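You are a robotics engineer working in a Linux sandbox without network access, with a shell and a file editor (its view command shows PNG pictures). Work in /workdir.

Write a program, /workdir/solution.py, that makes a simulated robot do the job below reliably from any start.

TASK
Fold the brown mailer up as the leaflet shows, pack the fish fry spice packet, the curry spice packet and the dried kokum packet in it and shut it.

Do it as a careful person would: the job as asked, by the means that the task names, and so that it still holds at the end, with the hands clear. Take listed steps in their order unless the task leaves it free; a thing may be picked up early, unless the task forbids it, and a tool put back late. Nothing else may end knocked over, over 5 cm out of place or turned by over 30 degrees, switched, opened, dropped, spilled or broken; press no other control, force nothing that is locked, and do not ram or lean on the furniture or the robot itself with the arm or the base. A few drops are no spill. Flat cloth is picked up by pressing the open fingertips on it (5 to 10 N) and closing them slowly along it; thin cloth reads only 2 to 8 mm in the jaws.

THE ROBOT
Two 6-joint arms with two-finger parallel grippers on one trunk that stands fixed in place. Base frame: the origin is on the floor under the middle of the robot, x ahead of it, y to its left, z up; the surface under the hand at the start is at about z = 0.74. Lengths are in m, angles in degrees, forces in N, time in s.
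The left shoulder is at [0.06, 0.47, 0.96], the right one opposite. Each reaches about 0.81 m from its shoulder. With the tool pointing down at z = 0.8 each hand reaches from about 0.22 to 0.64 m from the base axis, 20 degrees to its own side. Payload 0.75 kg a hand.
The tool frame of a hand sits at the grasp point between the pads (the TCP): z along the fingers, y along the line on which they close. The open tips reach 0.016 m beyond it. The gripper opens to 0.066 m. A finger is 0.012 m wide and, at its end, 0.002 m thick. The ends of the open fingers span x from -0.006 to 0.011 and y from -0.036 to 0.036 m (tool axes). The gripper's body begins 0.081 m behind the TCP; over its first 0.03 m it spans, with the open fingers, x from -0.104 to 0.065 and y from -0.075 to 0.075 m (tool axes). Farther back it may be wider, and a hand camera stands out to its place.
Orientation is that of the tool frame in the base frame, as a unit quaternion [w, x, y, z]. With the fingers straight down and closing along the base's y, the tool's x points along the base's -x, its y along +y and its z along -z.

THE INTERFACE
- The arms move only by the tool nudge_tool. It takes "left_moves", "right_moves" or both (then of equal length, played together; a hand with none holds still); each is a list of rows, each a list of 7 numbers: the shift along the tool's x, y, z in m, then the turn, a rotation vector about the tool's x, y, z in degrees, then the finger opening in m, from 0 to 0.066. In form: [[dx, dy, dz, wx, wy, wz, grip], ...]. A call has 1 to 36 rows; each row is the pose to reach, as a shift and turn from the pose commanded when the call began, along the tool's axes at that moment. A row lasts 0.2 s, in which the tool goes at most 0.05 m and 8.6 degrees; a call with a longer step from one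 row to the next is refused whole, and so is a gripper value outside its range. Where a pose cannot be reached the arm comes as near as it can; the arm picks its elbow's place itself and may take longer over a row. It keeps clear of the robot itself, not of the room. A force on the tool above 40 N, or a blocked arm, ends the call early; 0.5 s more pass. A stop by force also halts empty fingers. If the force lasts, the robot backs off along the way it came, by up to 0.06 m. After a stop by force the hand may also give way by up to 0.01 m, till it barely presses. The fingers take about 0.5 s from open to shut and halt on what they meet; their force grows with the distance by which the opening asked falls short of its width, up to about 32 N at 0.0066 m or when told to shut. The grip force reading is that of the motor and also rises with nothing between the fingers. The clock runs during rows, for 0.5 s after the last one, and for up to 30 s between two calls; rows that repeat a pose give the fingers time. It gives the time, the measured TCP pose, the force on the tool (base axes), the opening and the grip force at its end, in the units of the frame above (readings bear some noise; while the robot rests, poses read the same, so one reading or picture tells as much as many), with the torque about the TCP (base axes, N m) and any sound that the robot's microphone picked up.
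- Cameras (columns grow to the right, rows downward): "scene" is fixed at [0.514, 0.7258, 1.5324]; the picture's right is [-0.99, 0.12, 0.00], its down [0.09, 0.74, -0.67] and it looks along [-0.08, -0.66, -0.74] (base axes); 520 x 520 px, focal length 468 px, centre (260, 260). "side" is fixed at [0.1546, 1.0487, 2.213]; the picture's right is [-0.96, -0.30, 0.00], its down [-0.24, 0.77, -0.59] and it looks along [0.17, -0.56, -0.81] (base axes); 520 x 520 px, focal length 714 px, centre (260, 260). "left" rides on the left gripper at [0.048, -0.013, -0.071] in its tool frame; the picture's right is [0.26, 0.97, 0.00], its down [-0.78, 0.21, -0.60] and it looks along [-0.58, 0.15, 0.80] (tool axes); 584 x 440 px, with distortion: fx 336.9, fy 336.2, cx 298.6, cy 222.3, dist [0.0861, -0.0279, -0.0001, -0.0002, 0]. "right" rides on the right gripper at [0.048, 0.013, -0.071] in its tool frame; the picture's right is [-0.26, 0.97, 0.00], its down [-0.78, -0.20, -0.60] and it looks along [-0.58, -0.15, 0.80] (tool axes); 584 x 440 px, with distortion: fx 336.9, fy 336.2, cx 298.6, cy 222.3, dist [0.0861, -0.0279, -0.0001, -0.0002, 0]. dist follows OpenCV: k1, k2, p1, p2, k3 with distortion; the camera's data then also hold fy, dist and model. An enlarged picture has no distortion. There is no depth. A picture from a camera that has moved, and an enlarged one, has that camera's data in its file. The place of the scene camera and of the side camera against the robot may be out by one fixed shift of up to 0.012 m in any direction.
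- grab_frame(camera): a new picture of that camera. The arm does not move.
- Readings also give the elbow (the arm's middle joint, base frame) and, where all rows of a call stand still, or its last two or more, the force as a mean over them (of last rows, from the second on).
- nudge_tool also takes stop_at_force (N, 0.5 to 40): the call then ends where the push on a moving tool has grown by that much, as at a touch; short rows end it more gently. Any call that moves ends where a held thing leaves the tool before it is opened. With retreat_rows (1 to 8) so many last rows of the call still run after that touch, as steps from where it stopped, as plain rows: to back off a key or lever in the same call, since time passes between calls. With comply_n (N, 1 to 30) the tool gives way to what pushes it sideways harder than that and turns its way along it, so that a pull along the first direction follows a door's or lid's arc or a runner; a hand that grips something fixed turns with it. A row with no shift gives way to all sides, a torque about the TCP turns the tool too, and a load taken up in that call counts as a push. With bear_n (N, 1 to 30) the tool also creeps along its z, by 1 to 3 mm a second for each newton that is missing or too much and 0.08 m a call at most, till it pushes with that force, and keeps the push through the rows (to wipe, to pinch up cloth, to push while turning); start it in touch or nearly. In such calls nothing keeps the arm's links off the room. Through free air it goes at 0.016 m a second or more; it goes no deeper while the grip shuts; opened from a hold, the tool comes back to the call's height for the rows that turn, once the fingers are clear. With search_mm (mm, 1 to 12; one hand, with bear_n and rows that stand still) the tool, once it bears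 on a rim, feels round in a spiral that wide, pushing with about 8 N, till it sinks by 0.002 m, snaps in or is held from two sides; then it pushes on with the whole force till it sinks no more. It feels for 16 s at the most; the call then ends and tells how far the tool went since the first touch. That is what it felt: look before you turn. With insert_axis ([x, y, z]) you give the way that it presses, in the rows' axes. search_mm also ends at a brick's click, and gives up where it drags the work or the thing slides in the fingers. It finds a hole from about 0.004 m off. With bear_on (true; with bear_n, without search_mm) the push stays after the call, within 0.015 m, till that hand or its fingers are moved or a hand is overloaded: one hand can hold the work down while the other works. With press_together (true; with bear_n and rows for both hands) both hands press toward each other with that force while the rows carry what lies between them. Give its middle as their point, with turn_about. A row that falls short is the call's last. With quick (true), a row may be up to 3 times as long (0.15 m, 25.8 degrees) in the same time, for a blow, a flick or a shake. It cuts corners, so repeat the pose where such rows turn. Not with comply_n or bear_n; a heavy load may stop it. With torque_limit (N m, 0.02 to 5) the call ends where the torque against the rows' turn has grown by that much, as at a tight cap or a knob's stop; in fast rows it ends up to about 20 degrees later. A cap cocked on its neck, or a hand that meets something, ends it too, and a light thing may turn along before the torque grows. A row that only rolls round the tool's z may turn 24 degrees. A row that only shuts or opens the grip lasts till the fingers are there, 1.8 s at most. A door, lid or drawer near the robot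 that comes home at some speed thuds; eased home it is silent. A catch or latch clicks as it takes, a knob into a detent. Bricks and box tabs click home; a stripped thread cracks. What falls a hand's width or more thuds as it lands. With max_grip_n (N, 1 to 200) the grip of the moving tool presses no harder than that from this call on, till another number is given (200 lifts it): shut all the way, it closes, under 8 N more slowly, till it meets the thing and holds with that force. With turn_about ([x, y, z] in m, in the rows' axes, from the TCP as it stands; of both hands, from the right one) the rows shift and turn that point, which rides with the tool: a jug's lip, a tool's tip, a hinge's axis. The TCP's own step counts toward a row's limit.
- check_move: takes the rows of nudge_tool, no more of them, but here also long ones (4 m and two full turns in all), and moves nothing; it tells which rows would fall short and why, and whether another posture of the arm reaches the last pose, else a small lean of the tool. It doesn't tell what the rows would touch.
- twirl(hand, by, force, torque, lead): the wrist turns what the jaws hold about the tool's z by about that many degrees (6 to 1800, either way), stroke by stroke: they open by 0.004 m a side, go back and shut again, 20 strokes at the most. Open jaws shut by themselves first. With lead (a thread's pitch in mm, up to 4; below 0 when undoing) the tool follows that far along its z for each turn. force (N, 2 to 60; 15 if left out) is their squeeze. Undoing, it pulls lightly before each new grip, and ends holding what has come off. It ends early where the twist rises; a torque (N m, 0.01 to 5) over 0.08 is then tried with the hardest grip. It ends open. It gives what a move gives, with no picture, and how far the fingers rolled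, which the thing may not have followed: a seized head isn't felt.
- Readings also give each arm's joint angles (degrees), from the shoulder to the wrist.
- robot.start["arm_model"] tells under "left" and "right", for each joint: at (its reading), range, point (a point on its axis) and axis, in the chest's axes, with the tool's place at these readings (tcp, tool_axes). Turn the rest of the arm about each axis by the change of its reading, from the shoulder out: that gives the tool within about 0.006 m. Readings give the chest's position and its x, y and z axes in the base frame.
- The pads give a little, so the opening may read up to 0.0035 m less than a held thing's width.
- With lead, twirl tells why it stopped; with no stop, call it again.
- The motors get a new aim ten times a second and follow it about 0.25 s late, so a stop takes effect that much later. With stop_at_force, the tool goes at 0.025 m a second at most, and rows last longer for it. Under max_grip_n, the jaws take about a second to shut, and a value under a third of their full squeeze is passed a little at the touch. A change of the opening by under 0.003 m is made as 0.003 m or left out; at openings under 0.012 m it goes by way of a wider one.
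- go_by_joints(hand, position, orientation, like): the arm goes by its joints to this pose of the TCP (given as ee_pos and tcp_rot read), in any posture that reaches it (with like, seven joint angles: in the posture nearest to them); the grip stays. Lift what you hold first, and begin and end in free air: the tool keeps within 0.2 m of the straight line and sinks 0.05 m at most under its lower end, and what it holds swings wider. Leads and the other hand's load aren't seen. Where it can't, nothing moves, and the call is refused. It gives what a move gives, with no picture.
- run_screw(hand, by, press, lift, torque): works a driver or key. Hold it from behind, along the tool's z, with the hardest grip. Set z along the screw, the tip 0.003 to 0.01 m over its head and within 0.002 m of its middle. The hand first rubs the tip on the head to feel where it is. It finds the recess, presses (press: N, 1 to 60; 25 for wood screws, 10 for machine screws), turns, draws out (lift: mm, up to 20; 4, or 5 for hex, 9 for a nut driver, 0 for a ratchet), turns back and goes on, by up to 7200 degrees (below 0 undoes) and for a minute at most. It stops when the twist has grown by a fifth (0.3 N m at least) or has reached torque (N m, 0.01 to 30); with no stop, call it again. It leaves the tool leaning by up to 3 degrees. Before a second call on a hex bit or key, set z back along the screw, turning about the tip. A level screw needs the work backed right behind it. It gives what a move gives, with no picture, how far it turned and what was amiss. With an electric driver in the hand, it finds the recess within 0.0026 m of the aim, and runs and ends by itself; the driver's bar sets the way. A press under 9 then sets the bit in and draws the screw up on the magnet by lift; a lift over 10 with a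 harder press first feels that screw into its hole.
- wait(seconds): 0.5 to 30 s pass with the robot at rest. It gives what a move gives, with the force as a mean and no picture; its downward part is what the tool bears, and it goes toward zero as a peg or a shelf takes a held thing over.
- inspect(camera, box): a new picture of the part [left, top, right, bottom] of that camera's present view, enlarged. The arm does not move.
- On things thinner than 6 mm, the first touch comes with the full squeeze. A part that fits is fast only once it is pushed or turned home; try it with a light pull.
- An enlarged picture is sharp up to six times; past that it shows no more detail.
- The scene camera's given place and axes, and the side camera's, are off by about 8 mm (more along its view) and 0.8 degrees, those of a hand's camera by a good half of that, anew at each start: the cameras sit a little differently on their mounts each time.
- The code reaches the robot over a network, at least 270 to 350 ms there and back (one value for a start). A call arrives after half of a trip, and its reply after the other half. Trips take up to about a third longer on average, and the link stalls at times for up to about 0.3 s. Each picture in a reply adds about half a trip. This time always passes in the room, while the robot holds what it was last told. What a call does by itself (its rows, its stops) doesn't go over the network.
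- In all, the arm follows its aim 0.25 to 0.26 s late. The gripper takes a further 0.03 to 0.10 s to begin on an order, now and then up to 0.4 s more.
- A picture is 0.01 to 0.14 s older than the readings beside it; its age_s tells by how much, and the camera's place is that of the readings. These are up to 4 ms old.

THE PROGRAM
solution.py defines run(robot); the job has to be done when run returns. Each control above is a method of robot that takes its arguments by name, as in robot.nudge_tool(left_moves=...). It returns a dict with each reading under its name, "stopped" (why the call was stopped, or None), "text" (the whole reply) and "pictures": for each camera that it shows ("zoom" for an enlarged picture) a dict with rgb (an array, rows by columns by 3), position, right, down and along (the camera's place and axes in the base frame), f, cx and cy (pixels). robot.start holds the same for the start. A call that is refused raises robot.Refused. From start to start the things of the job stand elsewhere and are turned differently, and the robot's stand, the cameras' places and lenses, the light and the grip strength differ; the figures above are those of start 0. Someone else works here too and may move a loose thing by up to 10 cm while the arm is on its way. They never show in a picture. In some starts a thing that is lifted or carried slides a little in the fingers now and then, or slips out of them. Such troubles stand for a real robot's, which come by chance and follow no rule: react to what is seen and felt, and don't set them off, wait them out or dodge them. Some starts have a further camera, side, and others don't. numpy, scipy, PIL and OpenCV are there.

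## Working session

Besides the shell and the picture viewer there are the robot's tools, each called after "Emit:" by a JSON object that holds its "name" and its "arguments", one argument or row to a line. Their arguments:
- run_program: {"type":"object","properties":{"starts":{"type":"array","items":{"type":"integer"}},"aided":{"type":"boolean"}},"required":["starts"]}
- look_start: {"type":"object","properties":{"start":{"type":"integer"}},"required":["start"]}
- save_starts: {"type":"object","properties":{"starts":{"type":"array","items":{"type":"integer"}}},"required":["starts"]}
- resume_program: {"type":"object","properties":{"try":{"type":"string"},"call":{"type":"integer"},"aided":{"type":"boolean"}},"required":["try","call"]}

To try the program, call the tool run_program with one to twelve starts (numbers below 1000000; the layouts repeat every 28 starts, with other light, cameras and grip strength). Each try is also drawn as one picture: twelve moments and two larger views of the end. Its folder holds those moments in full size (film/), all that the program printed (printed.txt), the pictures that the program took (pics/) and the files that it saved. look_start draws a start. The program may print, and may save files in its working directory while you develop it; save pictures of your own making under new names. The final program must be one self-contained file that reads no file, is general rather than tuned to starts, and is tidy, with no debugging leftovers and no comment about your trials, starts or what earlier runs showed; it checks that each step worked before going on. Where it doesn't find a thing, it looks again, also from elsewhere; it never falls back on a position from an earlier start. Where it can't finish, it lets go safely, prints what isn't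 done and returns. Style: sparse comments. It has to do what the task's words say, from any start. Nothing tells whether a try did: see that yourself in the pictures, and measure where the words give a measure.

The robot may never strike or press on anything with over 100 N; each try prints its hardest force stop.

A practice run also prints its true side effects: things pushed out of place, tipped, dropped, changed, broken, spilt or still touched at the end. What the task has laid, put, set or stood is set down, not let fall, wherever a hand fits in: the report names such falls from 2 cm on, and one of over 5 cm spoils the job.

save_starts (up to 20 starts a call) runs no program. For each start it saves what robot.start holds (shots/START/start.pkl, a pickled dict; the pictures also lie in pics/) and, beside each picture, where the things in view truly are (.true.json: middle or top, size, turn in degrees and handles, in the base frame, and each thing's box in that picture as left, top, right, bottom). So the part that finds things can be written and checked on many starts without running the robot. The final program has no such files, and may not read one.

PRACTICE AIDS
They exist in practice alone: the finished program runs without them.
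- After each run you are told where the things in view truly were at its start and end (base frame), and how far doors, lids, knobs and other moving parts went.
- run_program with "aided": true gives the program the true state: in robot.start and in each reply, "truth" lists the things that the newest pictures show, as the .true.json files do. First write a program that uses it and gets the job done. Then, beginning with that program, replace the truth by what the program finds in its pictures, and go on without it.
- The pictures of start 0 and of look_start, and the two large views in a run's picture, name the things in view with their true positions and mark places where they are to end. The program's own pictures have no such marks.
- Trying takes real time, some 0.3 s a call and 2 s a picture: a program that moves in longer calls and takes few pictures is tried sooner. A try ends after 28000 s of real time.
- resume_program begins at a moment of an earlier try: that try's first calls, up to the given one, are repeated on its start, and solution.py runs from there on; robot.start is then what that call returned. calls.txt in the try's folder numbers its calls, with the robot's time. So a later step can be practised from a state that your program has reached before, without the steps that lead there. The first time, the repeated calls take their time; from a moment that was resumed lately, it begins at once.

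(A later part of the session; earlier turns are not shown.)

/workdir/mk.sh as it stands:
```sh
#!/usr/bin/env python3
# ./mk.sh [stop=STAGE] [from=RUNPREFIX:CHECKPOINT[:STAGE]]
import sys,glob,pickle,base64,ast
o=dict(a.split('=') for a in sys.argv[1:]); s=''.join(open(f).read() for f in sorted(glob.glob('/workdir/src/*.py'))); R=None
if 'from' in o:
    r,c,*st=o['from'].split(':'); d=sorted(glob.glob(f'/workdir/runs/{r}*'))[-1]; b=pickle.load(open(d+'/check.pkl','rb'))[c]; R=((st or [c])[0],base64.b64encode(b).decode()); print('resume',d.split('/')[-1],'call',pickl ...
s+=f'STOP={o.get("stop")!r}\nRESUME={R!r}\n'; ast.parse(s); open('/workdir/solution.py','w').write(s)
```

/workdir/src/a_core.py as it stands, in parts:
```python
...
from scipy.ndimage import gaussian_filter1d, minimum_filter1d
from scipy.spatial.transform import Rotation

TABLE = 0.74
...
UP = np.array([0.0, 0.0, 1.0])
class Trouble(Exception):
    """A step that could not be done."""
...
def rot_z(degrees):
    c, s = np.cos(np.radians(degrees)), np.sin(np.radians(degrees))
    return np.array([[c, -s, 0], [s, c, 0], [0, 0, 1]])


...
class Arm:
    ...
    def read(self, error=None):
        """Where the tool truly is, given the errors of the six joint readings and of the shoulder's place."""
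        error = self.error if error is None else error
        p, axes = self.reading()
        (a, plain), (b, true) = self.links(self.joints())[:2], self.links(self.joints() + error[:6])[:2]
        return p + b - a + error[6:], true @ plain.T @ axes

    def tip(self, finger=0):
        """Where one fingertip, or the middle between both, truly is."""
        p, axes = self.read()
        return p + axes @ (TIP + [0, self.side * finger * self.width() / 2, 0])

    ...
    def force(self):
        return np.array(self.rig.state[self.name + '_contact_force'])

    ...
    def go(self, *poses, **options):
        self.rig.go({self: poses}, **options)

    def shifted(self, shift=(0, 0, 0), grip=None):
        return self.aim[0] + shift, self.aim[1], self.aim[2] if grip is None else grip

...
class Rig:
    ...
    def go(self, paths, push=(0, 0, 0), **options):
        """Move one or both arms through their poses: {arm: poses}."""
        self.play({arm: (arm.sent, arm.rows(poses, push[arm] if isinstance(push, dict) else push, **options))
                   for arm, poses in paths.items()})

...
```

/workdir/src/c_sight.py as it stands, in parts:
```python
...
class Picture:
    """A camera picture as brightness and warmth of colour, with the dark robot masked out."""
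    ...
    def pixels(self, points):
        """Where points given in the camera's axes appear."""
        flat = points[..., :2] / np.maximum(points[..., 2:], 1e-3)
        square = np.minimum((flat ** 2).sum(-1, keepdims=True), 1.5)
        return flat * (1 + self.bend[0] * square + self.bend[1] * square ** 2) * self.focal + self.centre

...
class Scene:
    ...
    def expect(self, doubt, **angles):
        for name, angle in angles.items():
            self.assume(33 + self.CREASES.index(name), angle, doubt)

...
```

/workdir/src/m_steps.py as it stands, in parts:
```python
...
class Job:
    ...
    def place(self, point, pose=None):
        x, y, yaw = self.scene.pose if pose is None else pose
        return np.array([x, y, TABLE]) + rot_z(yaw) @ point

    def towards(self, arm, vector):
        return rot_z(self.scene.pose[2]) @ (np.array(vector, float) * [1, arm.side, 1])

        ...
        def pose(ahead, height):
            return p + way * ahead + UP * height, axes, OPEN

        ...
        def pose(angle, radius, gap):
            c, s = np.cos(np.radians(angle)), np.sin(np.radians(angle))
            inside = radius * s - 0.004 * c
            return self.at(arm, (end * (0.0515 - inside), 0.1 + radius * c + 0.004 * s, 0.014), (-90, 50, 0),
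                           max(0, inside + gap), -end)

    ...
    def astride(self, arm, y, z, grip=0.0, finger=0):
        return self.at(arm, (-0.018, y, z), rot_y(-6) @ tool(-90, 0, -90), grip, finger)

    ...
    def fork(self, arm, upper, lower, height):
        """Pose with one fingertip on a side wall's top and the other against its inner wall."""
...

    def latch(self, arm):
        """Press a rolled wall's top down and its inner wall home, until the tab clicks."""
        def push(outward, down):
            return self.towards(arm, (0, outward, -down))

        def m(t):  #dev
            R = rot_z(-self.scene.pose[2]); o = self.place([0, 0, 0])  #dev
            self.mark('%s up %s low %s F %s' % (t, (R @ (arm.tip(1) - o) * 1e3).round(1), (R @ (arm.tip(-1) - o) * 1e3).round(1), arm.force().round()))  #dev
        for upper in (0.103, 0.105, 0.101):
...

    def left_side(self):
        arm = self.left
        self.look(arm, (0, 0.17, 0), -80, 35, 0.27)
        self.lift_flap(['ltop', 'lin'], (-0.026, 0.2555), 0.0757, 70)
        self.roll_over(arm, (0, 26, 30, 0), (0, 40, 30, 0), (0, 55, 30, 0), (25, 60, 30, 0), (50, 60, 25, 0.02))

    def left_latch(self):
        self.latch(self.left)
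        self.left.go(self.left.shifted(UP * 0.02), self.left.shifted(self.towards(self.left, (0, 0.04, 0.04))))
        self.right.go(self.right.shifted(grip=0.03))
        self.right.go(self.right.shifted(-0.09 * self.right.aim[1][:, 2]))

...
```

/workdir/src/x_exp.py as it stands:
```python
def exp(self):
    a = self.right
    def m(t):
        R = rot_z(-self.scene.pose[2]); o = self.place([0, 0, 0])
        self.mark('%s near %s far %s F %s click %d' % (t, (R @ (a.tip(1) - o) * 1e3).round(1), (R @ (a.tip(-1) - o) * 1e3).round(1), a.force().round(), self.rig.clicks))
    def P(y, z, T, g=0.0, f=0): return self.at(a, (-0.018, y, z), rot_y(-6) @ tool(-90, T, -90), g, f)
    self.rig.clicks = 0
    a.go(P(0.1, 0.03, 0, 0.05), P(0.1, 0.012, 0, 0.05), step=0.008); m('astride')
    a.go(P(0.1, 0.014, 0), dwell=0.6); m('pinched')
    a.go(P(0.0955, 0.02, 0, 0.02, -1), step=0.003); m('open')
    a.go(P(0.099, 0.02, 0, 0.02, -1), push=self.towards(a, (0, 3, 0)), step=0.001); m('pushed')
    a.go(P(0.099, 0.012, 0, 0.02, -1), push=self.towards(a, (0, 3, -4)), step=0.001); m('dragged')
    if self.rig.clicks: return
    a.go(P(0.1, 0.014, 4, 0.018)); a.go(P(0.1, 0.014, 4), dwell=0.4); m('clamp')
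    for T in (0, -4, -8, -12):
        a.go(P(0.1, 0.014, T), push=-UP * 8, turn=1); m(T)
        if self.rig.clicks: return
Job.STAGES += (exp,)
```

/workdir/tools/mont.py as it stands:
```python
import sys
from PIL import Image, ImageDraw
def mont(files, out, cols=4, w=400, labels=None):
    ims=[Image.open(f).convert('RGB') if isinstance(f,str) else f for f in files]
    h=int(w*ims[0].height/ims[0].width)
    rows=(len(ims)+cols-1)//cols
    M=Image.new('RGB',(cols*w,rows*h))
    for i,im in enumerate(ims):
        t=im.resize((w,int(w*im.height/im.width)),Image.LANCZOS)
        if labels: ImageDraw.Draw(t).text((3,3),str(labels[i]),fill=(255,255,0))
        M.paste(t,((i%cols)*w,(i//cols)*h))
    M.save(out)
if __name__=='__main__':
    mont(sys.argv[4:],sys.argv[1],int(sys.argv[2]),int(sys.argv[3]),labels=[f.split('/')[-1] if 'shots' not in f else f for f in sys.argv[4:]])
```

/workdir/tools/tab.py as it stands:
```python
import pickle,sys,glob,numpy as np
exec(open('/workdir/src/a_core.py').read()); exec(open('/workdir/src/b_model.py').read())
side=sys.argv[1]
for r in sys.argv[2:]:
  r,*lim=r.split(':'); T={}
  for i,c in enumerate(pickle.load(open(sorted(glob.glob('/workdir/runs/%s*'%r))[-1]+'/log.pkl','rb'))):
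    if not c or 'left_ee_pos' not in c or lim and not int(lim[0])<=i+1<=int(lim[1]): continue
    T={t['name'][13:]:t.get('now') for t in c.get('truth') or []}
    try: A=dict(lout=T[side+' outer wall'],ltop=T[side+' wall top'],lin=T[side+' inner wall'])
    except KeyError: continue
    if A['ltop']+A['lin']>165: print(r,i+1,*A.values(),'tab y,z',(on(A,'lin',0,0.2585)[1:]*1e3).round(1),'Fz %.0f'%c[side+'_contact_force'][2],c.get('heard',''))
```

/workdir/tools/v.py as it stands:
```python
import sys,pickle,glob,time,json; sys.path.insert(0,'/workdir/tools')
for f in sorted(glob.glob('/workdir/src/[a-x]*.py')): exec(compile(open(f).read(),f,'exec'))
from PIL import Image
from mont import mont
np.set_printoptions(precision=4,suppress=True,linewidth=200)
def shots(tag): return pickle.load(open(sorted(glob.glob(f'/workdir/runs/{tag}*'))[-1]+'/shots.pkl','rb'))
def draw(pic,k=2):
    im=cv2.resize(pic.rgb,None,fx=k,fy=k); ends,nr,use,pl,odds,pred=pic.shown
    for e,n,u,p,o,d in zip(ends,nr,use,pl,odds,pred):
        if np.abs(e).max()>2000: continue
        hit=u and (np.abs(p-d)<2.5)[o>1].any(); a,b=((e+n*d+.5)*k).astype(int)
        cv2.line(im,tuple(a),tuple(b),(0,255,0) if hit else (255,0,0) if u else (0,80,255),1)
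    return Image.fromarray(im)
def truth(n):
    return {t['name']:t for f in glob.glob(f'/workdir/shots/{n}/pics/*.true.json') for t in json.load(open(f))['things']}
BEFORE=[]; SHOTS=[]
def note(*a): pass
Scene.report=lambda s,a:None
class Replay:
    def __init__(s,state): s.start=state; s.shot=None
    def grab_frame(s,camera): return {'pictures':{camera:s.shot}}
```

View /workdir/start0/pics/000_scene.png

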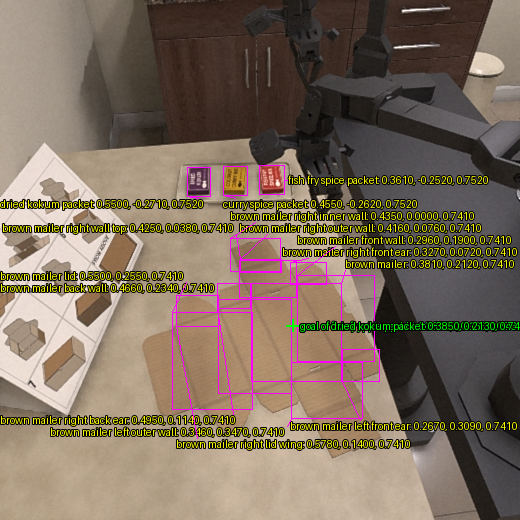

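```bash
cd /workdir && rm src/x_exp.py && python3 - <<'E'
s=open('src/m_steps.py').read()
a=s.index("    def latch(self, arm):"); b=s.index("    def left_side(self):")
new='''    def drag_home(self, arm):
        """Pinch a rolled wall low down, then push its inner wall outward and drag it down with one fingertip."""
        arm.go(self.astride(arm, 0.1, 0.03, 0.04), self.astride(arm, 0.1, 0.013, 0.04), step=0.008)
        arm.go(self.astride(arm, 0.1, 0.014), dwell=0.6)
        self.m(arm, 'pinched')  #dev
        offset = np.clip((arm.read()[0] - arm.aim[0]) @ self.towards(arm, (0, 1, 0)), -0.003, 0.003)
        arm.go(self.astride(arm, 0.0955 + offset, 0.02, 0.02, -1), step=0.003)
        arm.go(self.astride(arm, 0.099 + offset, 0.02, 0.02, -1), push=self.towards(arm, (0, 3, 0)), step=0.001)
        self.m(arm, 'pushed')  #dev
        arm.go(self.astride(arm, 0.099 + offset, 0.012, 0.02, -1), push=self.towards(arm, (0, 3, -4)), step=0.001)
        self.m(arm, 'dragged')  #dev
        arm.go(self.astride(arm, 0.09 + offset, 0.014, 0.02, -1), self.astride(arm, 0.09, 0.03, 0.02, -1),
               self.astride(arm, 0.09, 0.06, 0.05, -1), step=0.012)
        return offset

    def press_home(self, arm, upper, offset):
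        """Press a rolled wall's top down while the other finger holds its inner wall closed."""
        def push(outward, down):
            return self.towards(arm, (0, outward, -down))

        hover = self.fork(arm, upper + offset, 0.091 + offset, 0.089)
        arm.go(hover, push=push(3.5, 0), step=0.012)
        self.m(arm, 'hover')  #dev
        arm.go(self.fork(arm, upper + offset, 0.091 + offset, 0.081), push=push(4, 4), step=0.002)
        self.m(arm, 'landed')  #dev
        for lower in (0.0925 + offset, 0.0955 + offset):
            arm.go(self.fork(arm, 0.1 + offset, lower, 0.08), push=push(4, 5), step=0.001, turn=2)
            self.m(arm, 'closed')  #dev
            arm.go(self.fork(arm, 0.1 + offset, lower, 0.077), push=push(7, 24), step=0.0005, dwell=0.4)
            self.m(arm, 'pressed')  #dev
            if self.rig.clicks or arm.tip(1)[2] < TABLE + 0.07:
                break
        arm.go(hover, step=0.004)
        arm.go(self.astride(arm, 0.09, 0.06, 0.05, -1), step=0.012)

    def m(self, arm, t):  #dev
        R = rot_z(-self.scene.pose[2]); o = self.place([0, 0, 0])  #dev
        self.mark('%s up %s low %s F %s click %d' % (t, (R @ (arm.tip(1) - o) * 1e3).round(1), (R @ (arm.tip(-1) - o) * 1e3).round(1), arm.force().round(), self.rig.clicks))  #dev

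    def latch(self, arm):
        """Work a rolled wall's tab into its slot, until it clicks."""
        self.rig.clicks = 0
        for upper in (0.103, 0.105, 0.101):
            offset = self.drag_home(arm)
            if not self.rig.clicks:
                self.press_home(arm, upper, offset)
            if self.rig.clicks:
                name = arm.name[0]
                self.scene.expect(0.5, **{name + 'out': 90, name + 'top': 82, name + 'in': 97.5, name + 'fe': 89.5, name + 'be': 89.5})
                self.scene.expect(1, front=89, back=88.5)
                return
        raise Trouble(f'the {arm.name} side wall does not latch')

'''
s=s[:a]+new+s[b:]
s=s.replace("self.left.go(self.left.shifted(UP * 0.02), self.left.shifted(self.towards(self.left, (0, 0.04, 0.04))))","self.left.go(self.left.shifted(UP * 0.04), self.left.shifted(self.towards(self.left, (0, 0.04, 0.06))))")
open('src/m_steps.py','w').write(s)
E
./mk.sh from=054:left_latch stop=take_wall
```

```text
resume 054_start23 call 143
```

Emit:
{"name": "resume_program", "arguments": {
  "try": "054_start23",
  "call": 143,
  "aided": true
}}

```text
start 23: the program ran to its end; ended at 301 s after 17 calls; force stops 0; side effects: none; picture: runs/059_start23/film.png
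truly, at the start (base frame, m): brown mailer middle [0.397, 0.313, 0.741], turned -111.0 degrees; fish fry spice packet middle [0.327, -0.259, 0.752], turned 6.0 degrees; brown mailer inside top [0.4, 0.312, 0.743], turned -111.0 degrees; curry spice packet middle [0.322, -0.164, 0.752], turned -1.0 degrees; dried kokum packet middle [0.317, -0.069, 0.752], turned 5.0 degrees; narrow parcel tray middle [0.322, -0.164, 0.745], turned 3.0 degrees; brown mailer right front ear middle [0.272, 0.23, 0.741], turned to -0.0 degrees (shut 90.0, open 0.0); brown mailer right outer wall middle [0.347, 0.183, 0.741], turned to -0.0 degrees (shut 90.0, open 0.0); brown mailer right inner wall middle [0.319, 0.109, 0.741], turned to 0.0 degrees (shut 90.0, open 0.0); brown mailer front wall middle [0.315, 0.345, 0.741], turned to -0.0 degrees (shut 90.0, open 0.0); brown mailer right wall top middle [0.332, 0.145, 0.741], turned to 0.0 degrees (shut 90.0, open 0.0); brown mailer right back ear middle [0.434, 0.168, 0.741], turned to 0.0 degrees (shut 90.0, open 0.0); brown mailer back wall middle [0.479, 0.282, 0.741], turned to -0.0 degrees (shut 90.0, open 0.0); brown mailer left front ear middle [0.359, 0.459, 0.741], turned to -0.0 degrees (shut 90.0, open 0.0); brown mailer right lid wing middle [0.516, 0.141, 0.741], turned to 0.0 degrees (shut 90.0, open 0.0); brown mailer left outer wall middle [0.446, 0.444, 0.741], turned to -0.0 degrees (shut 90.0, open 0.0)
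truly, at the end (base frame, m): brown mailer middle [0.396, 0.243, 0.741], turned -98.0 degrees; fish fry spice packet middle [0.324, -0.266, 0.752], turned 5.0 degrees; brown mailer inside top [0.4, 0.242, 0.743], turned -98.0 degrees; curry spice packet middle [0.32, -0.171, 0.752], turned -2.0 degrees; dried kokum packet middle [0.316, -0.076, 0.752], turned 4.0 degrees; brown mailer left wall top middle [0.409, 0.342, 0.815], turned to 79.0 degrees (shut 90.0, open 0.0); brown mailer left lid wing middle [0.493, 0.35, 0.854], turned to -3.2 degrees (shut 90.0, open 0.0); brown mailer right front ear middle [0.327, 0.128, 0.776], turned to -3.4 degrees (shut 90.0, open 0.0); brown mailer left outer wall middle [0.409, 0.345, 0.778], turned to 89.7 degrees (shut 90.0, open 0.0); brown mailer left inner wall middle [0.408, 0.338, 0.78], turned to 100.3 degrees (shut 90.0, open 0.0); brown mailer left front ear middle [0.38, 0.346, 0.777], turned to 89.5 degrees (shut 90.0, open 0.0); brown mailer left back ear middle [0.439, 0.338, 0.777], turned to 89.5 degrees (shut 90.0, open 0.0); brown mailer right lid wing middle [0.465, 0.114, 0.852], turned to -10.0 degrees (shut 90.0, open 0.0); brown mailer right outer wall middle [0.377, 0.104, 0.742], turned to 0.3 degrees (shut 90.0, open 0.0); brown mailer right wall top middle [0.372, 0.065, 0.742], turned to 0.6 degrees (shut 90.0, open 0.0); brown mailer right back ear middle [0.439, 0.114, 0.776], turned to -17.9 degrees (shut 90.0, open 0.0)
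truly, parts that move: brown mailer right front ear turns from 90 (shut) to 0 (open) degrees: -0 at the start, -3.4 to -0 on the way, -3.4 at the end; brown mailer right outer wall turns from 90 (shut) to 0 (open) degrees: -0 at the start, -0 to 0.3 on the way, 0.3 at the end; brown mailer right inner wall turns from 90 (shut) to 0 (open) degrees: 0 at the start, -0.3 to 0 on the way, -0.3 at the end; brown mailer front wall turns from 90 (shut) to 0 (open) degrees: -0 at the start, -0 to 90.5 on the way, 89.2 at the end; brown mailer right wall top turns from 90 (shut) to 0 (open) degrees: 0 at the start, 0 to 0.6 on the way, 0.6 at the end; brown mailer right back ear turns from 90 (shut) to 0 (open) degrees: 0 at the start, -17.9 to 0 on the way, -17.9 at the end; brown mailer back wall turns from 90 (shut) to 0 (open) degrees: -0 at the start, -0 to 88.2 on the way, 88.2 at the end; brown mailer left front ear turns from 90 (shut) to 0 (open) degrees: -0 at the start, -0 to 90.1 on the way, 89.5 at the end
```

```bash
cd /workdir && ./nt | sed -E 's/ (lwing|rwing|lid|tuck|rfe|rbe|rin|rtop|rout)=[^ ]*//g'
```

```text
== 059_start23
143 268s >> left_latch
145 pinched up [-21.2 105.6 13.1] low [-21.2 97.3 13.1] F [2. -. .] click 0 | 398 240 0 -9/0 back=81 front=90 lbe=90 lfe=90 lin=122 lout=90 ltop=58
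147 pushed up [-21.6 117. 18.8] low [-21.7 97.5 18.8] F [1. -6. -4.] click 0 | 397 241 0 -8/0 back=81 front=90 lbe=90 lfe=90 lin=122 lout=90 ltop=58
148 dragged up [-21.7 117. 11.5] low [-21.7 97.5 11.5] F [-1. -6. 5.] click 0 | 396 241 -1 -8/0 back=81 front=90 lbe=90 lfe=90 lin=120 lout=90 ltop=60
150 hover up [29.5 100. 88.2] low [-12.4 87.2 66.3] F [-3. -8. 1.] click 0 | 397 241 -1 -9/0 back=81 front=90 lbe=89 lfe=90 lin=110 lout=88 ltop=37
151 landed up [29.5 102.2 80.3] low [-12.1 90.2 58.8] F [-2. -6. 4.] click 0 | 397 241 -1 -8/0 back=81 front=89 lbe=90 lfe=90 lin=124 lout=90 ltop=47
152 closed up [30.9 99.6 79.2] low [-11.5 91.3 56.9] F [-1. -7. 4.] click 0 | 397 241 -1 -8/0 back=81 front=89 lbe=90 lfe=90 lin=122 lout=90 ltop=54
153 pressed up [31.1 99.3 77.] low [-12.6 91.4 54.2] F [-4. -9. 24.] click 0 | 397 241 -1 -8/0 back=81 front=89 lbe=90 lfe=90 lin=108 lout=90 ltop=70
154 closed up [29.9 97.9 77.6] low [-12.7 92.6 55.4] F [. -10. -1.] click 0 | 397 242 -1 -8/0 back=81 front=89 lbe=90 lfe=90 lin=111 lout=90 ltop=69
155 pressed up [29.7 97.9 75.6] low [-15. 92.6 52.5] F [-1. -11. 20.] click 0 | 397 242 -1 -8/0 back=81 front=89 lbe=90 lfe=89 lin=101 lout=90 ltop=79
160 301s >> take_wall
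```

```bash
cd /workdir && ./lg | sed -E 's/ (lwing|rwing|lid|tuck|rfe|rbe|rin|rtop|rout)=[^ ]*//g' | grep -v '^##' | tail -9; python3 tools/tab.py left 059
```

```text
152 285s l [420 323 821] [-4 -2 -1] F [-1 -7 4] w48.6 | 397 241 -1 -8/0 back=81 front=89 lbe=90 lfe=90 lin=122 lout=90 ltop=54
153 288s l [420 323 818] [-4 -2 0] F [-4 -9 24] w49.9 | 397 241 -1 -8/0 back=81 front=89 lbe=90 lfe=90 lin=108 lout=90 ltop=70
154 290s l [418 323 819] [-5 -3 -2] F [0 -10 -1] w48.3 | 397 242 -1 -8/0 back=81 front=89 lbe=90 lfe=90 lin=111 lout=90 ltop=69
155 292s l [417 323 816] [-6 -3 -2] F [-1 -11 20] w50.6 | 397 242 -1 -8/0 back=81 front=89 lbe=90 lfe=89 lin=101 lout=90 ltop=79
156 294s l [422 325 832] [-2 0 1] F [0 0 -4] w48.3 heard: click | 396 243 -1 -8/0 back=88 front=89 lbe=90 lfe=90 lin=100 lout=90 ltop=79
157 297s l [402 355 816] [-1 1 0] F [3 -1 -2] w51.2 | 396 243 -1 -8/0 back=88 front=89 lbe=90 lfe=90 lin=100 lout=90 ltop=79
158 298s l [409 394 874] [0 0 -2] F [0 0 -3] w51.2 | 396 243 -1 -8/0 back=88 front=89 lbe=90 lfe=90 lin=100 lout=90 ltop=79
159 300s r [340 174 810] [1 0 1] F [1 2 -2] w30.4 | 396 243 -1 -8/0 back=88 front=89 lbe=90 lfe=90 lin=100 lout=90 ltop=79
160 301s r [331 111 873] [1 1 1] F [2 4 -1] w30.4 | 396 243 -1 -8/0 lbe=90 lfe=90 lin=100 lout=90 ltop=79
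059 144 89.9 45.8 119.8 tab y,z [79.5  6.7] Fz 2 
059 145 90.4 57.9 121.6 tab y,z [96.6  3.1] Fz 0 
059 146 90.4 54.2 121.8 tab y,z [92.3  3.6] Fz -4 
059 147 90.4 57.5 121.8 tab y,z [96.4  3.1] Fz -4 
059 148 90.3 60.1 119.5 tab y,z [96.6  2.9] Fz 5 
059 151 90.3 46.9 123.8 tab y,z [85.9  5.1] Fz 4 
059 152 90.4 53.5 122.3 tab y,z [92.   3.7] Fz 4 
059 153 89.8 69.8 107.9 tab y,z [93.6  1.9] Fz 24 
059 154 90.0 69.1 110.9 tab y,z [96.7  1.9] Fz -1 
059 155 89.7 79.3 100.9 tab y,z [96.6  0.7] Fz 20 
059 156 89.7 79.0 100.3 tab y,z [95.4  0.8] Fz -4 click
059 157 89.7 79.0 100.3 tab y,z [95.4  0.8] Fz -2 
059 158 89.7 79.0 100.3 tab y,z [95.4  0.8] Fz -3 
059 159 89.7 79.0 100.3 tab y,z [95.4  0.8] Fz -3 
059 160 89.7 79.0 100.3 tab y,z [95.4  0.8] Fz -3 
```

```bash
cd /workdir && sed -i 's/arm.go(self.fork(arm, 0.1 + offset, lower, 0.077), push=push(7, 24), step=0.0005, dwell=0.4)/arm.go(self.fork(arm, 0.1 + offset, lower, 0.075), push=push(7, 24), step=0.0008, dwell=0.4)/' src/m_steps.py && python3 - <<'E'
exec(open('/workdir/tools/v.py').read())
names=set()
for n in range(28):
    T=truth(n); names|={k for k in T if not k.startswith('brown mailer')}
    print(n,' '.join('%s %.0f %.0f %.0f'%(k[:4],T[k]['centre'][0]*1e3,T[k]['centre'][1]*1e3,T[k]['yaw']) for k in sorted(T) if 'packet' in k or 'tray' in k),'side' if glob.glob(f'shots/{n}/pics/*side.png') else '')
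print(names); print({k:v for k,v in T.items() if 'curry' in k or 'tray' in k})
E
./mk.sh from=057:right_latch
```

```text
0 curr 455 -262 -100 drie 550 -271 -94 fish 361 -252 -93 side
1 curr 497 -212 -135 drie 569 -274 -129 fish 425 -150 -128 narr 497 -212 -131 side
2 curr 420 -269 36 drie 359 -197 42 fish 482 -341 43 narr 420 -269 40 side
3 curr 513 -296 -101 drie 607 -308 -95 fish 419 -285 -94 side
4 curr 384 -217 32 drie 328 -141 38 fish 440 -294 39 narr 384 -217 36 side
5 curr 526 -270 -142 drie 589 -340 -136 fish 463 -199 -135 side
6 curr 524 -255 -86 drie 618 -241 -80 fish 430 -269 -79 narr 524 -255 -82 side
7 curr 512 -336 -100 drie 606 -346 -94 fish 418 -326 -93 narr 512 -336 -96 side
8 curr 424 -172 6 drie 407 -78 12 fish 440 -265 13 narr 424 -172 10 side
9 curr 499 -316 -59 drie 577 -261 -53 fish 421 -370 -52 narr 499 -316 -55 side
10 curr 395 -155 -88 drie 489 -146 -82 fish 300 -165 -81 narr 395 -155 -84 side
11 curr 459 -307 -88 drie 553 -296 -82 fish 364 -317 -81 narr 459 -307 -84 side
12 curr 402 -290 74 drie 309 -271 80 fish 495 -310 81 narr 402 -290 78 side
13 curr 452 -190 -82 drie 545 -170 -76 fish 359 -209 -75 narr 452 -190 -78 side
14 curr 470 -189 79 drie 375 -178 85 fish 564 -201 86 side
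15 curr 411 -332 -119 drie 497 -372 -113 fish 325 -292 -112 narr 411 -332 -115 side
16 curr 521 -270 133 drie 456 -339 139 fish 586 -201 140 side
17 curr 477 -208 90 drie 382 -214 96 fish 572 -201 97 side
18 curr 529 -207 60 drie 444 -165 66 fish 614 -249 67 narr 529 -207 64 side
19 curr 380 -327 156 drie 347 -416 162 fish 413 -238 163 narr 380 -327 160 side
20 curr 382 -217 -102 drie 476 -230 -96 fish 288 -203 -95 narr 382 -217 -98 side
21 curr 479 -332 112 drie 394 -374 118 fish 565 -291 119 narr 479 -332 116 side
22 curr 418 -182 86 drie 323 -182 92 fish 513 -182 93 side
23 curr 322 -164 -1 drie 317 -69 5 fish 327 -259 6 narr 322 -164 3 side
24 curr 498 -277 -107 drie 591 -298 -101 fish 406 -256 -100 narr 498 -277 -103 side
25 curr 571 -226 119 drie 492 -278 125 fish 651 -174 126 side
26 curr 378 -270 -30 drie 419 -184 -24 fish 337 -356 -23 narr 378 -270 -26 side
27 curr 368 -218 -169 drie 392 -310 -163 fish 343 -127 -162 side
{'curry spice packet', 'narrow parcel tray', 'fish fry spice packet', 'dried kokum packet'}
{'curry spice packet': {'name': 'curry spice packet', 'centre': [0.368, -0.218, 0.752], 'size': [0.1, 0.056, 0.016], 'yaw': -169.0, 'tilt': 0, 'foot_top_z': [0.744, 0.76]}}
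resume 057_start23 call 201
```

Emit:
{"name": "resume_program", "arguments": {
  "try": "057_start23",
  "call": 201,
  "aided": true
}}

```text
start 23: the program ran to its end; ended at 392 s after 8 calls; force stops 0; side effects: none; picture: runs/060_start23/film.png
truly, at the start (base frame, m): brown mailer middle [0.397, 0.313, 0.741], turned -111.0 degrees; fish fry spice packet middle [0.327, -0.259, 0.752], turned 6.0 degrees; brown mailer inside top [0.4, 0.312, 0.743], turned -111.0 degrees; curry spice packet middle [0.322, -0.164, 0.752], turned -1.0 degrees; dried kokum packet middle [0.317, -0.069, 0.752], turned 5.0 degrees; narrow parcel tray middle [0.322, -0.164, 0.745], turned 3.0 degrees; brown mailer right front ear middle [0.272, 0.23, 0.741], turned to -0.0 degrees (shut 90.0, open 0.0); brown mailer right outer wall middle [0.347, 0.183, 0.741], turned to -0.0 degrees (shut 90.0, open 0.0); brown mailer right inner wall middle [0.319, 0.109, 0.741], turned to 0.0 degrees (shut 90.0, open 0.0); brown mailer front wall middle [0.315, 0.345, 0.741], turned to -0.0 degrees (shut 90.0, open 0.0); brown mailer right wall top middle [0.332, 0.145, 0.741], turned to 0.0 degrees (shut 90.0, open 0.0); brown mailer right back ear middle [0.434, 0.168, 0.741], turned to 0.0 degrees (shut 90.0, open 0.0); brown mailer back wall middle [0.479, 0.282, 0.741], turned to -0.0 degrees (shut 90.0, open 0.0); brown mailer left front ear middle [0.359, 0.459, 0.741], turned to -0.0 degrees (shut 90.0, open 0.0); brown mailer right lid wing middle [0.516, 0.141, 0.741], turned to 0.0 degrees (shut 90.0, open 0.0); brown mailer left outer wall middle [0.446, 0.444, 0.741], turned to -0.0 degrees (shut 90.0, open 0.0)
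truly, at the end (base frame, m): brown mailer middle [0.328, 0.099, 0.742], turned -88.0 degrees; fish fry spice packet middle [0.324, -0.266, 0.752], turned 5.0 degrees; brown mailer inside top [0.332, 0.099, 0.743], turned -88.0 degrees; curry spice packet middle [0.32, -0.171, 0.752], turned -2.0 degrees; dried kokum packet middle [0.316, -0.076, 0.752], turned 4.0 degrees; brown mailer right wall top middle [0.331, -0.001, 0.815], turned to 80.9 degrees (shut 90.0, open 0.0); brown mailer left wall top middle [0.325, 0.199, 0.814], turned to 94.9 degrees (shut 90.0, open 0.0); brown mailer left lid wing middle [0.404, 0.221, 0.855], turned to -3.1 degrees (shut 90.0, open 0.0); brown mailer right lid wing middle [0.414, -0.016, 0.853], turned to -10.1 degrees (shut 90.0, open 0.0); brown mailer right inner wall middle [0.331, 0.003, 0.78], turned to 98.4 degrees (shut 90.0, open 0.0); brown mailer right outer wall middle [0.331, -0.004, 0.778], turned to 89.7 degrees (shut 90.0, open 0.0); brown mailer right front ear middle [0.303, -0.002, 0.776], turned to 89.5 degrees (shut 90.0, open 0.0); brown mailer right back ear middle [0.36, 0.0, 0.777], turned to 89.5 degrees (shut 90.0, open 0.0); brown mailer left outer wall middle [0.325, 0.203, 0.778], turned to 89.7 degrees (shut 90.0, open 0.0); brown mailer left front ear middle [0.296, 0.198, 0.776], turned to 89.5 degrees (shut 90.0, open 0.0); brown mailer lid middle [0.407, 0.102, 0.857], turned to -31.9 degrees (shut 90.0, open 0.0)
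truly, parts that move: brown mailer right front ear turns from 90 (shut) to 0 (open) degrees: -0 at the start, -0 to 93.1 on the way, 89.5 at the end; brown mailer right outer wall turns from 90 (shut) to 0 (open) degrees: -0 at the start, -0 to 90.3 on the way, 89.7 at the end; brown mailer right inner wall turns from 90 (shut) to 0 (open) degrees: 0 at the start, 0 to 110.6 on the way, 98.4 at the end; brown mailer front wall turns from 90 (shut) to 0 (open) degrees: -0 at the start, -0 to 90.4 on the way, 90.1 at the end; brown mailer right wall top turns from 90 (shut) to 0 (open) degrees: 0 at the start, 0 to 98.9 on the way, 80.9 at the end; brown mailer right back ear turns from 90 (shut) to 0 (open) degrees: 0 at the start, 0 to 93.7 on the way, 89.5 at the end; brown mailer back wall turns from 90 (shut) to 0 (open) degrees: -0 at the start, -0 to 89.4 on the way, 89.4 at the end; brown mailer left front ear turns from 90 (shut) to 0 (open) degrees: -0 at the start, -0 to 89.5 on the way, 89.5 at the end
```

```bash
cd /workdir && ./nt | sed -E 's/ (lwing|rwing|tuck|lfe|lbe|lin|ltop|lout)=[^ ]*//g'; ./zm l -1
```

```text
== 060_start23
201 379s >> right_latch
203 pinched up [-17.7 -104.3 17.6] low [-17.7 -96. 17.6] F [-. 1. 4.] click 0 | 329 99 -1 2/0 back=89 front=90 rbe=90 rfe=90 rin=111 rout=90 rtop=70
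205 pushed up [-19.2 -117.6 21.] low [-19.3 -95.8 21.1] F [2. 11. -5.] click 0 | 329 99 0 2/0 back=89 front=90 rbe=90 rfe=90 rin=110 rout=90 rtop=70
206 dragged up [-18.9 -117.2 14.6] low [-18.9 -95.8 14.9] F [1. 6. 5.] click 1 | 328 99 -1 2/0 back=89 front=90 rbe=90 rfe=90 rin=100 rout=90 rtop=80
209 392s >> end
1
```

View /workdir/view/m1.png

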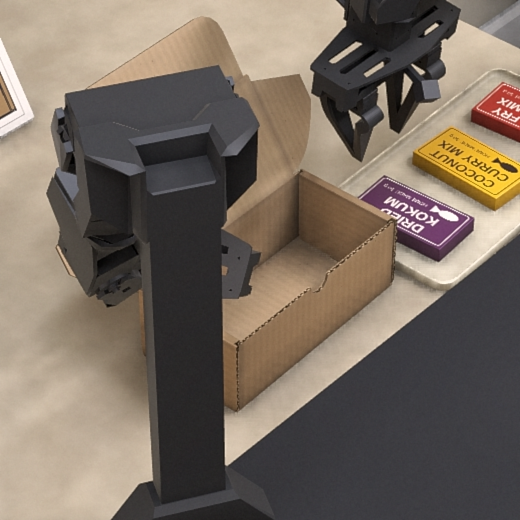

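```bash
cd /workdir && python3 - <<'E'
exec(open('/workdir/tools/v.py').read())
ims=[]
for n in range(0,28,2):
    P=pickle.load(open(f'shots/{n}/start.pkl','rb'))['pictures']; ims.append(Image.fromarray(P['right']['rgb']))
mont(ims[:12],'view/m1.png',4,340,[str(i) for i in range(0,24,2)])
E
```

```text
(no output)
```

View /workdir/view/m1.png

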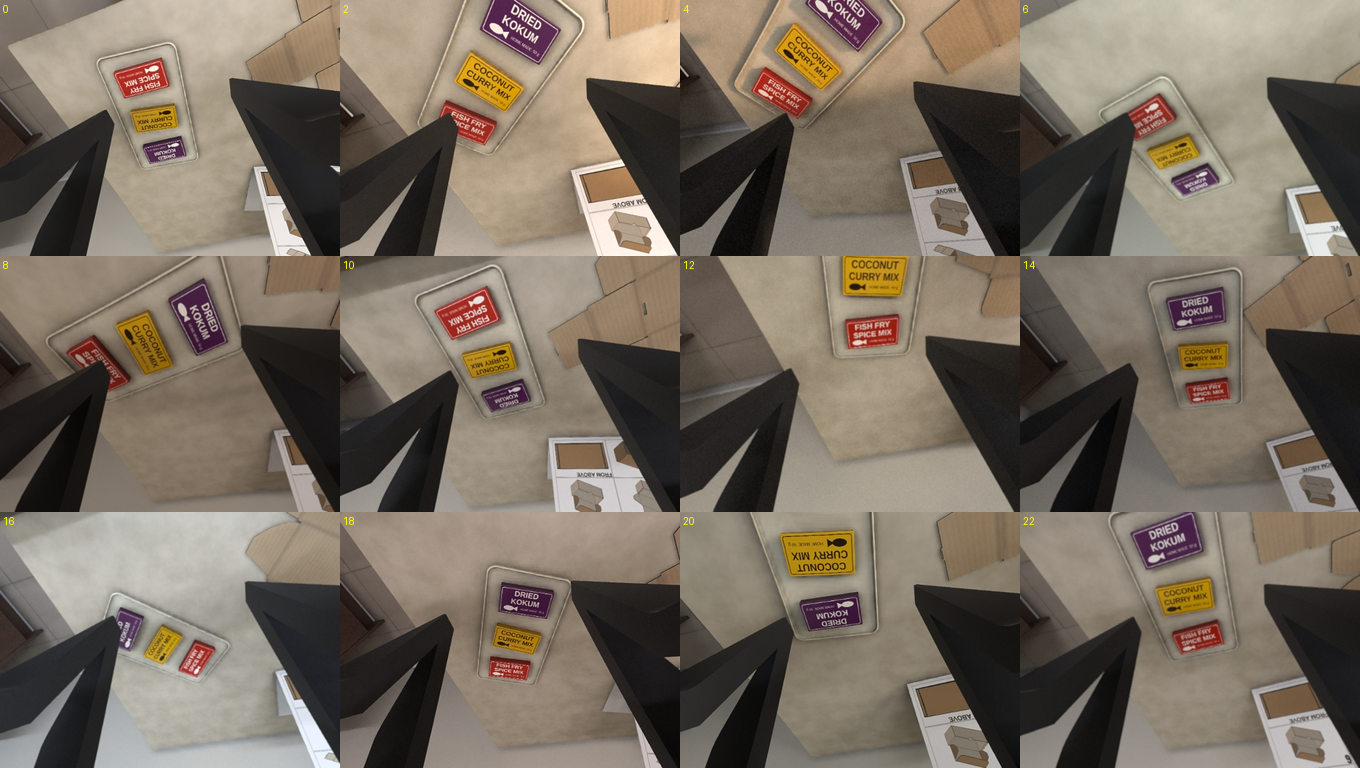

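```bash
cd /workdir && cat > src/d_packets.py <<'E'


# ---------------------------------------------------------------- the packets

PACKETS = {'fish fry': (1.3, 0.0), 'curry': (0.25, 1.6), 'dried kokum': (0.4, -0.65)}
PACKET = np.array([0.1, 0.056, 0.016])


def packet_outlines(picture, name):
    """Outlines of the patches that have a packet's colour, the largest first."""
    chroma = -np.diff(picture.logs, axis=2)
    chroma -= np.median(chroma[picture.free > 0.5], 0)
    colour = np.array(PACKETS[name])
    along, aside = chroma @ colour / (colour @ colour), chroma @ (colour[::-1] * [1, -1]) / (colour @ colour)
    mask = (along > 0.45) & (np.abs(aside) < 0.4 * along) & (picture.logs.max(2) > np.percentile(picture.light, 75) - 1.7)
    mask = cv2.morphologyEx(mask.astype(np.uint8), cv2.MORPH_OPEN, np.ones((2, 2)), anchor=(0, 0)) if 0 else mask.astype(np.uint8)
    count, labels = cv2.connectedComponents(cv2.dilate(mask, np.ones((7, 7))))
    patches = sorted((np.argwhere((labels == i) & (mask > 0))[:, ::-1] for i in range(1, count)), key=len, reverse=True)
    return [cv2.convexHull(np.ascontiguousarray(patch, np.int32))[:, 0].astype(float) for patch in patches[:3] if len(patch) > 120]
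E
python3 - <<'E'
exec(open('/workdir/tools/v.py').read())
R={k:[] for k in PACKETS}
for n in range(28):
    P=pickle.load(open(f'shots/{n}/start.pkl','rb'))['pictures']['right']; pic=Picture(P); T=truth(n)
    ch=-np.diff(pic.logs,axis=2); ch-=np.median(ch[pic.free>.5],0); 
    for k in PACKETS:
        t=[v for a,v in T.items() if a.startswith(k)][0]; u=pic.pixels((np.array(t['centre'])-pic.place)@pic.axes).round().astype(int)
        if not (30<u[0]<550 and 30<u[1]<410): continue
        w=ch[u[1]-25:u[1]+25,u[0]-25:u[0]+25].reshape(-1,2); L=pic.logs[u[1]-25:u[1]+25,u[0]-25:u[0]+25].reshape(-1,3).max(1)-np.percentile(pic.light,75); s=w@PACKETS[k]; i=s>np.percentile(s,85)
        R[k].append([*w[i].mean(0),L[i].mean()])
for k,v in R.items(): print(k,len(v),np.percentile(v,[10,50,90],axis=0).round(2).T.tolist())
E
```

```text
fish fry 21 [[0.91, 1.12, 1.36], [0.06, 0.1, 0.24], [-0.23, -0.02, 0.1]]
curry 25 [[0.2, 0.21, 0.24], [1.63, 2.17, 2.79], [-0.06, 0.14, 0.29]]
dried kokum 23 [[0.43, 0.61, 0.82], [-0.93, -0.73, -0.53], [-0.74, -0.69, -0.52]]
```

```bash
cd /workdir && cat > src/d_packets.py <<'E'


# ---------------------------------------------------------------- the packets

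PACKETS = {'fish fry': (1.15, 0.1), 'curry': (0.15, 1.6), 'dried kokum': (0.45, -0.6)}
PACKET = np.array([0.1, 0.056, 0.016])
CORNERS = np.array([(x, y, z) for x in (-0.5, 0.5) for y in (-0.5, 0.5) for z in (-0.5, 0.5)]) * PACKET


def packet_outlines(picture, name):
    """Outline pixels of the largest patches that have a packet's colour."""
    chroma = -np.diff(picture.logs, axis=2)
    chroma -= np.median(chroma[picture.free > 0.5], 0)
    colour = np.array(PACKETS[name])
    along, aside = (chroma @ way / (colour @ colour) for way in (colour, colour[::-1] * [1, -1]))
    bright = picture.logs.max(2) > np.percentile(picture.light, 75) - 1.6
    mask = ((along > 0.45) & (np.abs(aside) < 0.4 * along) & bright).astype(np.uint8)
    mask = cv2.medianBlur(mask, 3)
    _, labels = cv2.connectedComponents(cv2.dilate(mask, np.ones((7, 7))))
    sizes = np.bincount(labels[mask > 0], minlength=1)
    for label in np.argsort(-sizes)[:3]:
        if sizes[label] > 150:
            hull = cv2.convexHull(cv2.findNonZero(mask * (labels == label)))
            filled = cv2.fillConvexPoly(np.zeros_like(mask), hull, 1)
            yield cv2.findContours(filled, cv2.RETR_EXTERNAL, cv2.CHAIN_APPROX_NONE)[0][0][:, 0].astype(float)


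def find_packet(picture, place, axes, name, height):
    """A flat-lying packet's (x, y, z, yaw) and the share of its outline that fits, or None."""
    best = None
    for outline in packet_outlines(picture, name):
        flat = first = (outline - picture.centre) / picture.focal
        for _ in range(3):
            flat = flat + first - (picture.pixels(np.c_[flat, np.ones(len(flat))]) - picture.centre) / picture.focal
        rays = np.c_[flat, np.ones(len(flat))] @ axes.T
        if rays[:, 2].max() > -0.2:
            continue
        ground = place + rays * ((height - place[2]) / rays[:, 2:])
        middle, sides, yaw = cv2.minAreaRect(ground[:, :2].astype(np.float32))
        if not (0.035 < max(sides) < 0.16 and 0.1 < middle[0] < 0.85 and abs(middle[1]) < 0.7):
            continue

        def misses(x):
            corners = picture.pixels((x[:3] + CORNERS @ rot_z(x[3]).T - place) @ axes)
            hull = corners[cv2.convexHull(corners.astype(np.float32), returnPoints=False)[:, 0]]
            edges = np.roll(hull, -1, 0) - hull
            lengths = np.linalg.norm(edges, axis=1)
            normals = edges[:, ::-1] * [1, -1] / lengths[:, None]
            return ((outline[:, None] - hull) * normals).sum(2).max(1) + 0.5, np.abs(edges).max(1).sum()

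        for turn in (yaw, yaw + 90):
            x = least_squares(lambda x: np.r_[misses(x)[0], np.full(30, (x[2] - height) / 0.01)], [*middle, height, turn],
                              x_scale=[0.001, 0.001, 0.002, 1], loss='cauchy', f_scale=1.5, max_nfev=30).x
            errors, perimeter = misses(x)
            share = (np.abs(errors) < 2.5).sum() / perimeter
            if best is None or share > best[1]:
                best = x, share
    return best
E
sed -i 's/^from scipy.spatial.transform import Rotation/from scipy.optimize import least_squares\nfrom scipy.spatial.transform import Rotation/' src/a_core.py
python3 - <<'E'
exec(open('/workdir/tools/v.py').read())
t0=time.time()
for n in range(28):
    P=pickle.load(open(f'shots/{n}/start.pkl','rb'))['pictures']['right']; pic=Picture(P); T=truth(n); o=[]
    for k in PACKETS:
        t=[v for a,v in T.items() if a.startswith(k)][0]; r=find_packet(pic,pic.place,pic.axes,k,.752)
        o.append('none' if r is None else '%.2f: %.0f %.0f %.0f %.0f'%(r[1],*(r[0][:3]-t['centre'])*1e3,(r[0][3]-t['yaw']+90)%180-90))
    print(n,' | '.join(o))
print(time.time()-t0)
E
```

```text
0 0.97: 37 -15 -4 4 | 0.96: 41 -9 -1 5 | 0.95: 47 -5 1 5
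1 0.97: -1 7 3 2 | 0.97: 5 8 -5 2 | 0.95: 8 9 -7 2
2 0.77: 15 -6 1 5 | 0.97: 10 -9 -1 4 | 0.82: 4 -11 -0 4
3 0.92: -2 -22 -6 2 | 0.94: 2 -22 -11 2 | 0.94: 10 -23 -19 3
4 0.96: -18 8 -19 -3 | 0.98: -14 11 -12 -3 | 0.61: -10 16 -5 -3
5 0.36: -40 -322 1 -41 | none | none
6 0.81: 40 15 -10 6 | 0.98: 41 26 1 7 | 0.97: 50 35 1 7
7 0.49: 23 1 0 -12 | 0.96: 1 4 -7 -2 | 0.93: 5 1 -13 -2
8 0.85: -3 -7 -12 2 | 0.97: -6 -4 -11 2 | 0.97: -9 -1 -5 2
9 0.97: 17 -5 1 -1 | 0.97: 22 -6 -3 -0 | 0.86: 32 -7 -9 0
10 0.97: 19 5 -10 -1 | 0.96: 22 2 -10 -1 | 0.95: 27 1 -9 -1
11 0.97: 1 -5 4 5 | 0.97: 2 2 -0 5 | 0.95: 6 9 -5 6
12 0.95: -5 -16 -11 -0 | 0.97: -5 -15 -10 1 | none
13 0.86: 12 -21 0 -0 | 0.97: 16 -22 -4 1 | 0.98: 20 -23 -7 3
14 0.93: 4 17 -13 0 | 0.94: 1 15 -10 0 | 0.92: -1 14 -9 1
15 none | 0.66: -6 -16 -8 -1 | 0.96: -6 -19 -11 -1
16 0.95: 35 22 1 4 | 0.95: 37 16 -2 3 | 0.67: 38 8 -9 1
17 0.97: 32 15 -0 5 | 0.96: 31 8 -4 5 | 0.97: 30 1 -9 4
18 0.93: 2 14 -16 1 | 0.95: 3 12 -18 0 | 0.95: -1 11 -13 1
19 0.28: -8 -5 -5 3 | 0.25: -4 -8 -1 2 | 0.22: -2 -15 -4 2
20 none | 0.97: 7 -10 -6 0 | 0.97: 9 -11 -7 1
21 0.72: 7 17 4 -4 | 0.98: 4 18 4 -3 | 0.22: -9 -9 0 88
22 0.95: 10 6 -13 0 | 0.95: 8 6 -11 1 | 0.95: 4 5 -10 1
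23 0.90: -1 -18 -2 5 | 0.67: -4 -21 -12 4 | 0.41: -10 -16 -4 3
24 0.59: 11 9 5 -5 | 0.97: -4 12 -1 -0 | 0.94: 2 11 -10 -2
25 0.94: 10 -29 -5 -0 | 0.96: 7 -28 -1 -0 | 0.98: 1 -28 2 -1
26 0.64: 33 -1 -17 6 | 0.73: 24 5 -13 6 | 0.98: 17 9 -15 6
27 0.96: -2 2 -13 2 | 0.96: 3 -2 -22 2 | 0.89: 10 -10 -35 2
4.847111701965332
```

```bash
cd /workdir && sed -i 's/.max(1) + 0.5, np.abs(edges)/.max(1) + 1, np.abs(edges)/' src/d_packets.py && python3 - <<'E'
exec(open('/workdir/tools/v.py').read())
ims=[]
for n in (5,19,23,27):
    P=pickle.load(open(f'shots/{n}/start.pkl','rb'))['pictures']['right']; pic=Picture(P); im=pic.rgb.copy()
    for k in PACKETS:
        for o in packet_outlines(pic,k): im[o[:,1].astype(int),o[:,0].astype(int)]=(0,255,0)
    ims.append(Image.fromarray(im))
mont(ims,'view/m1.png',2,500,list('abcd'))
E
```

```text
(no output)
```

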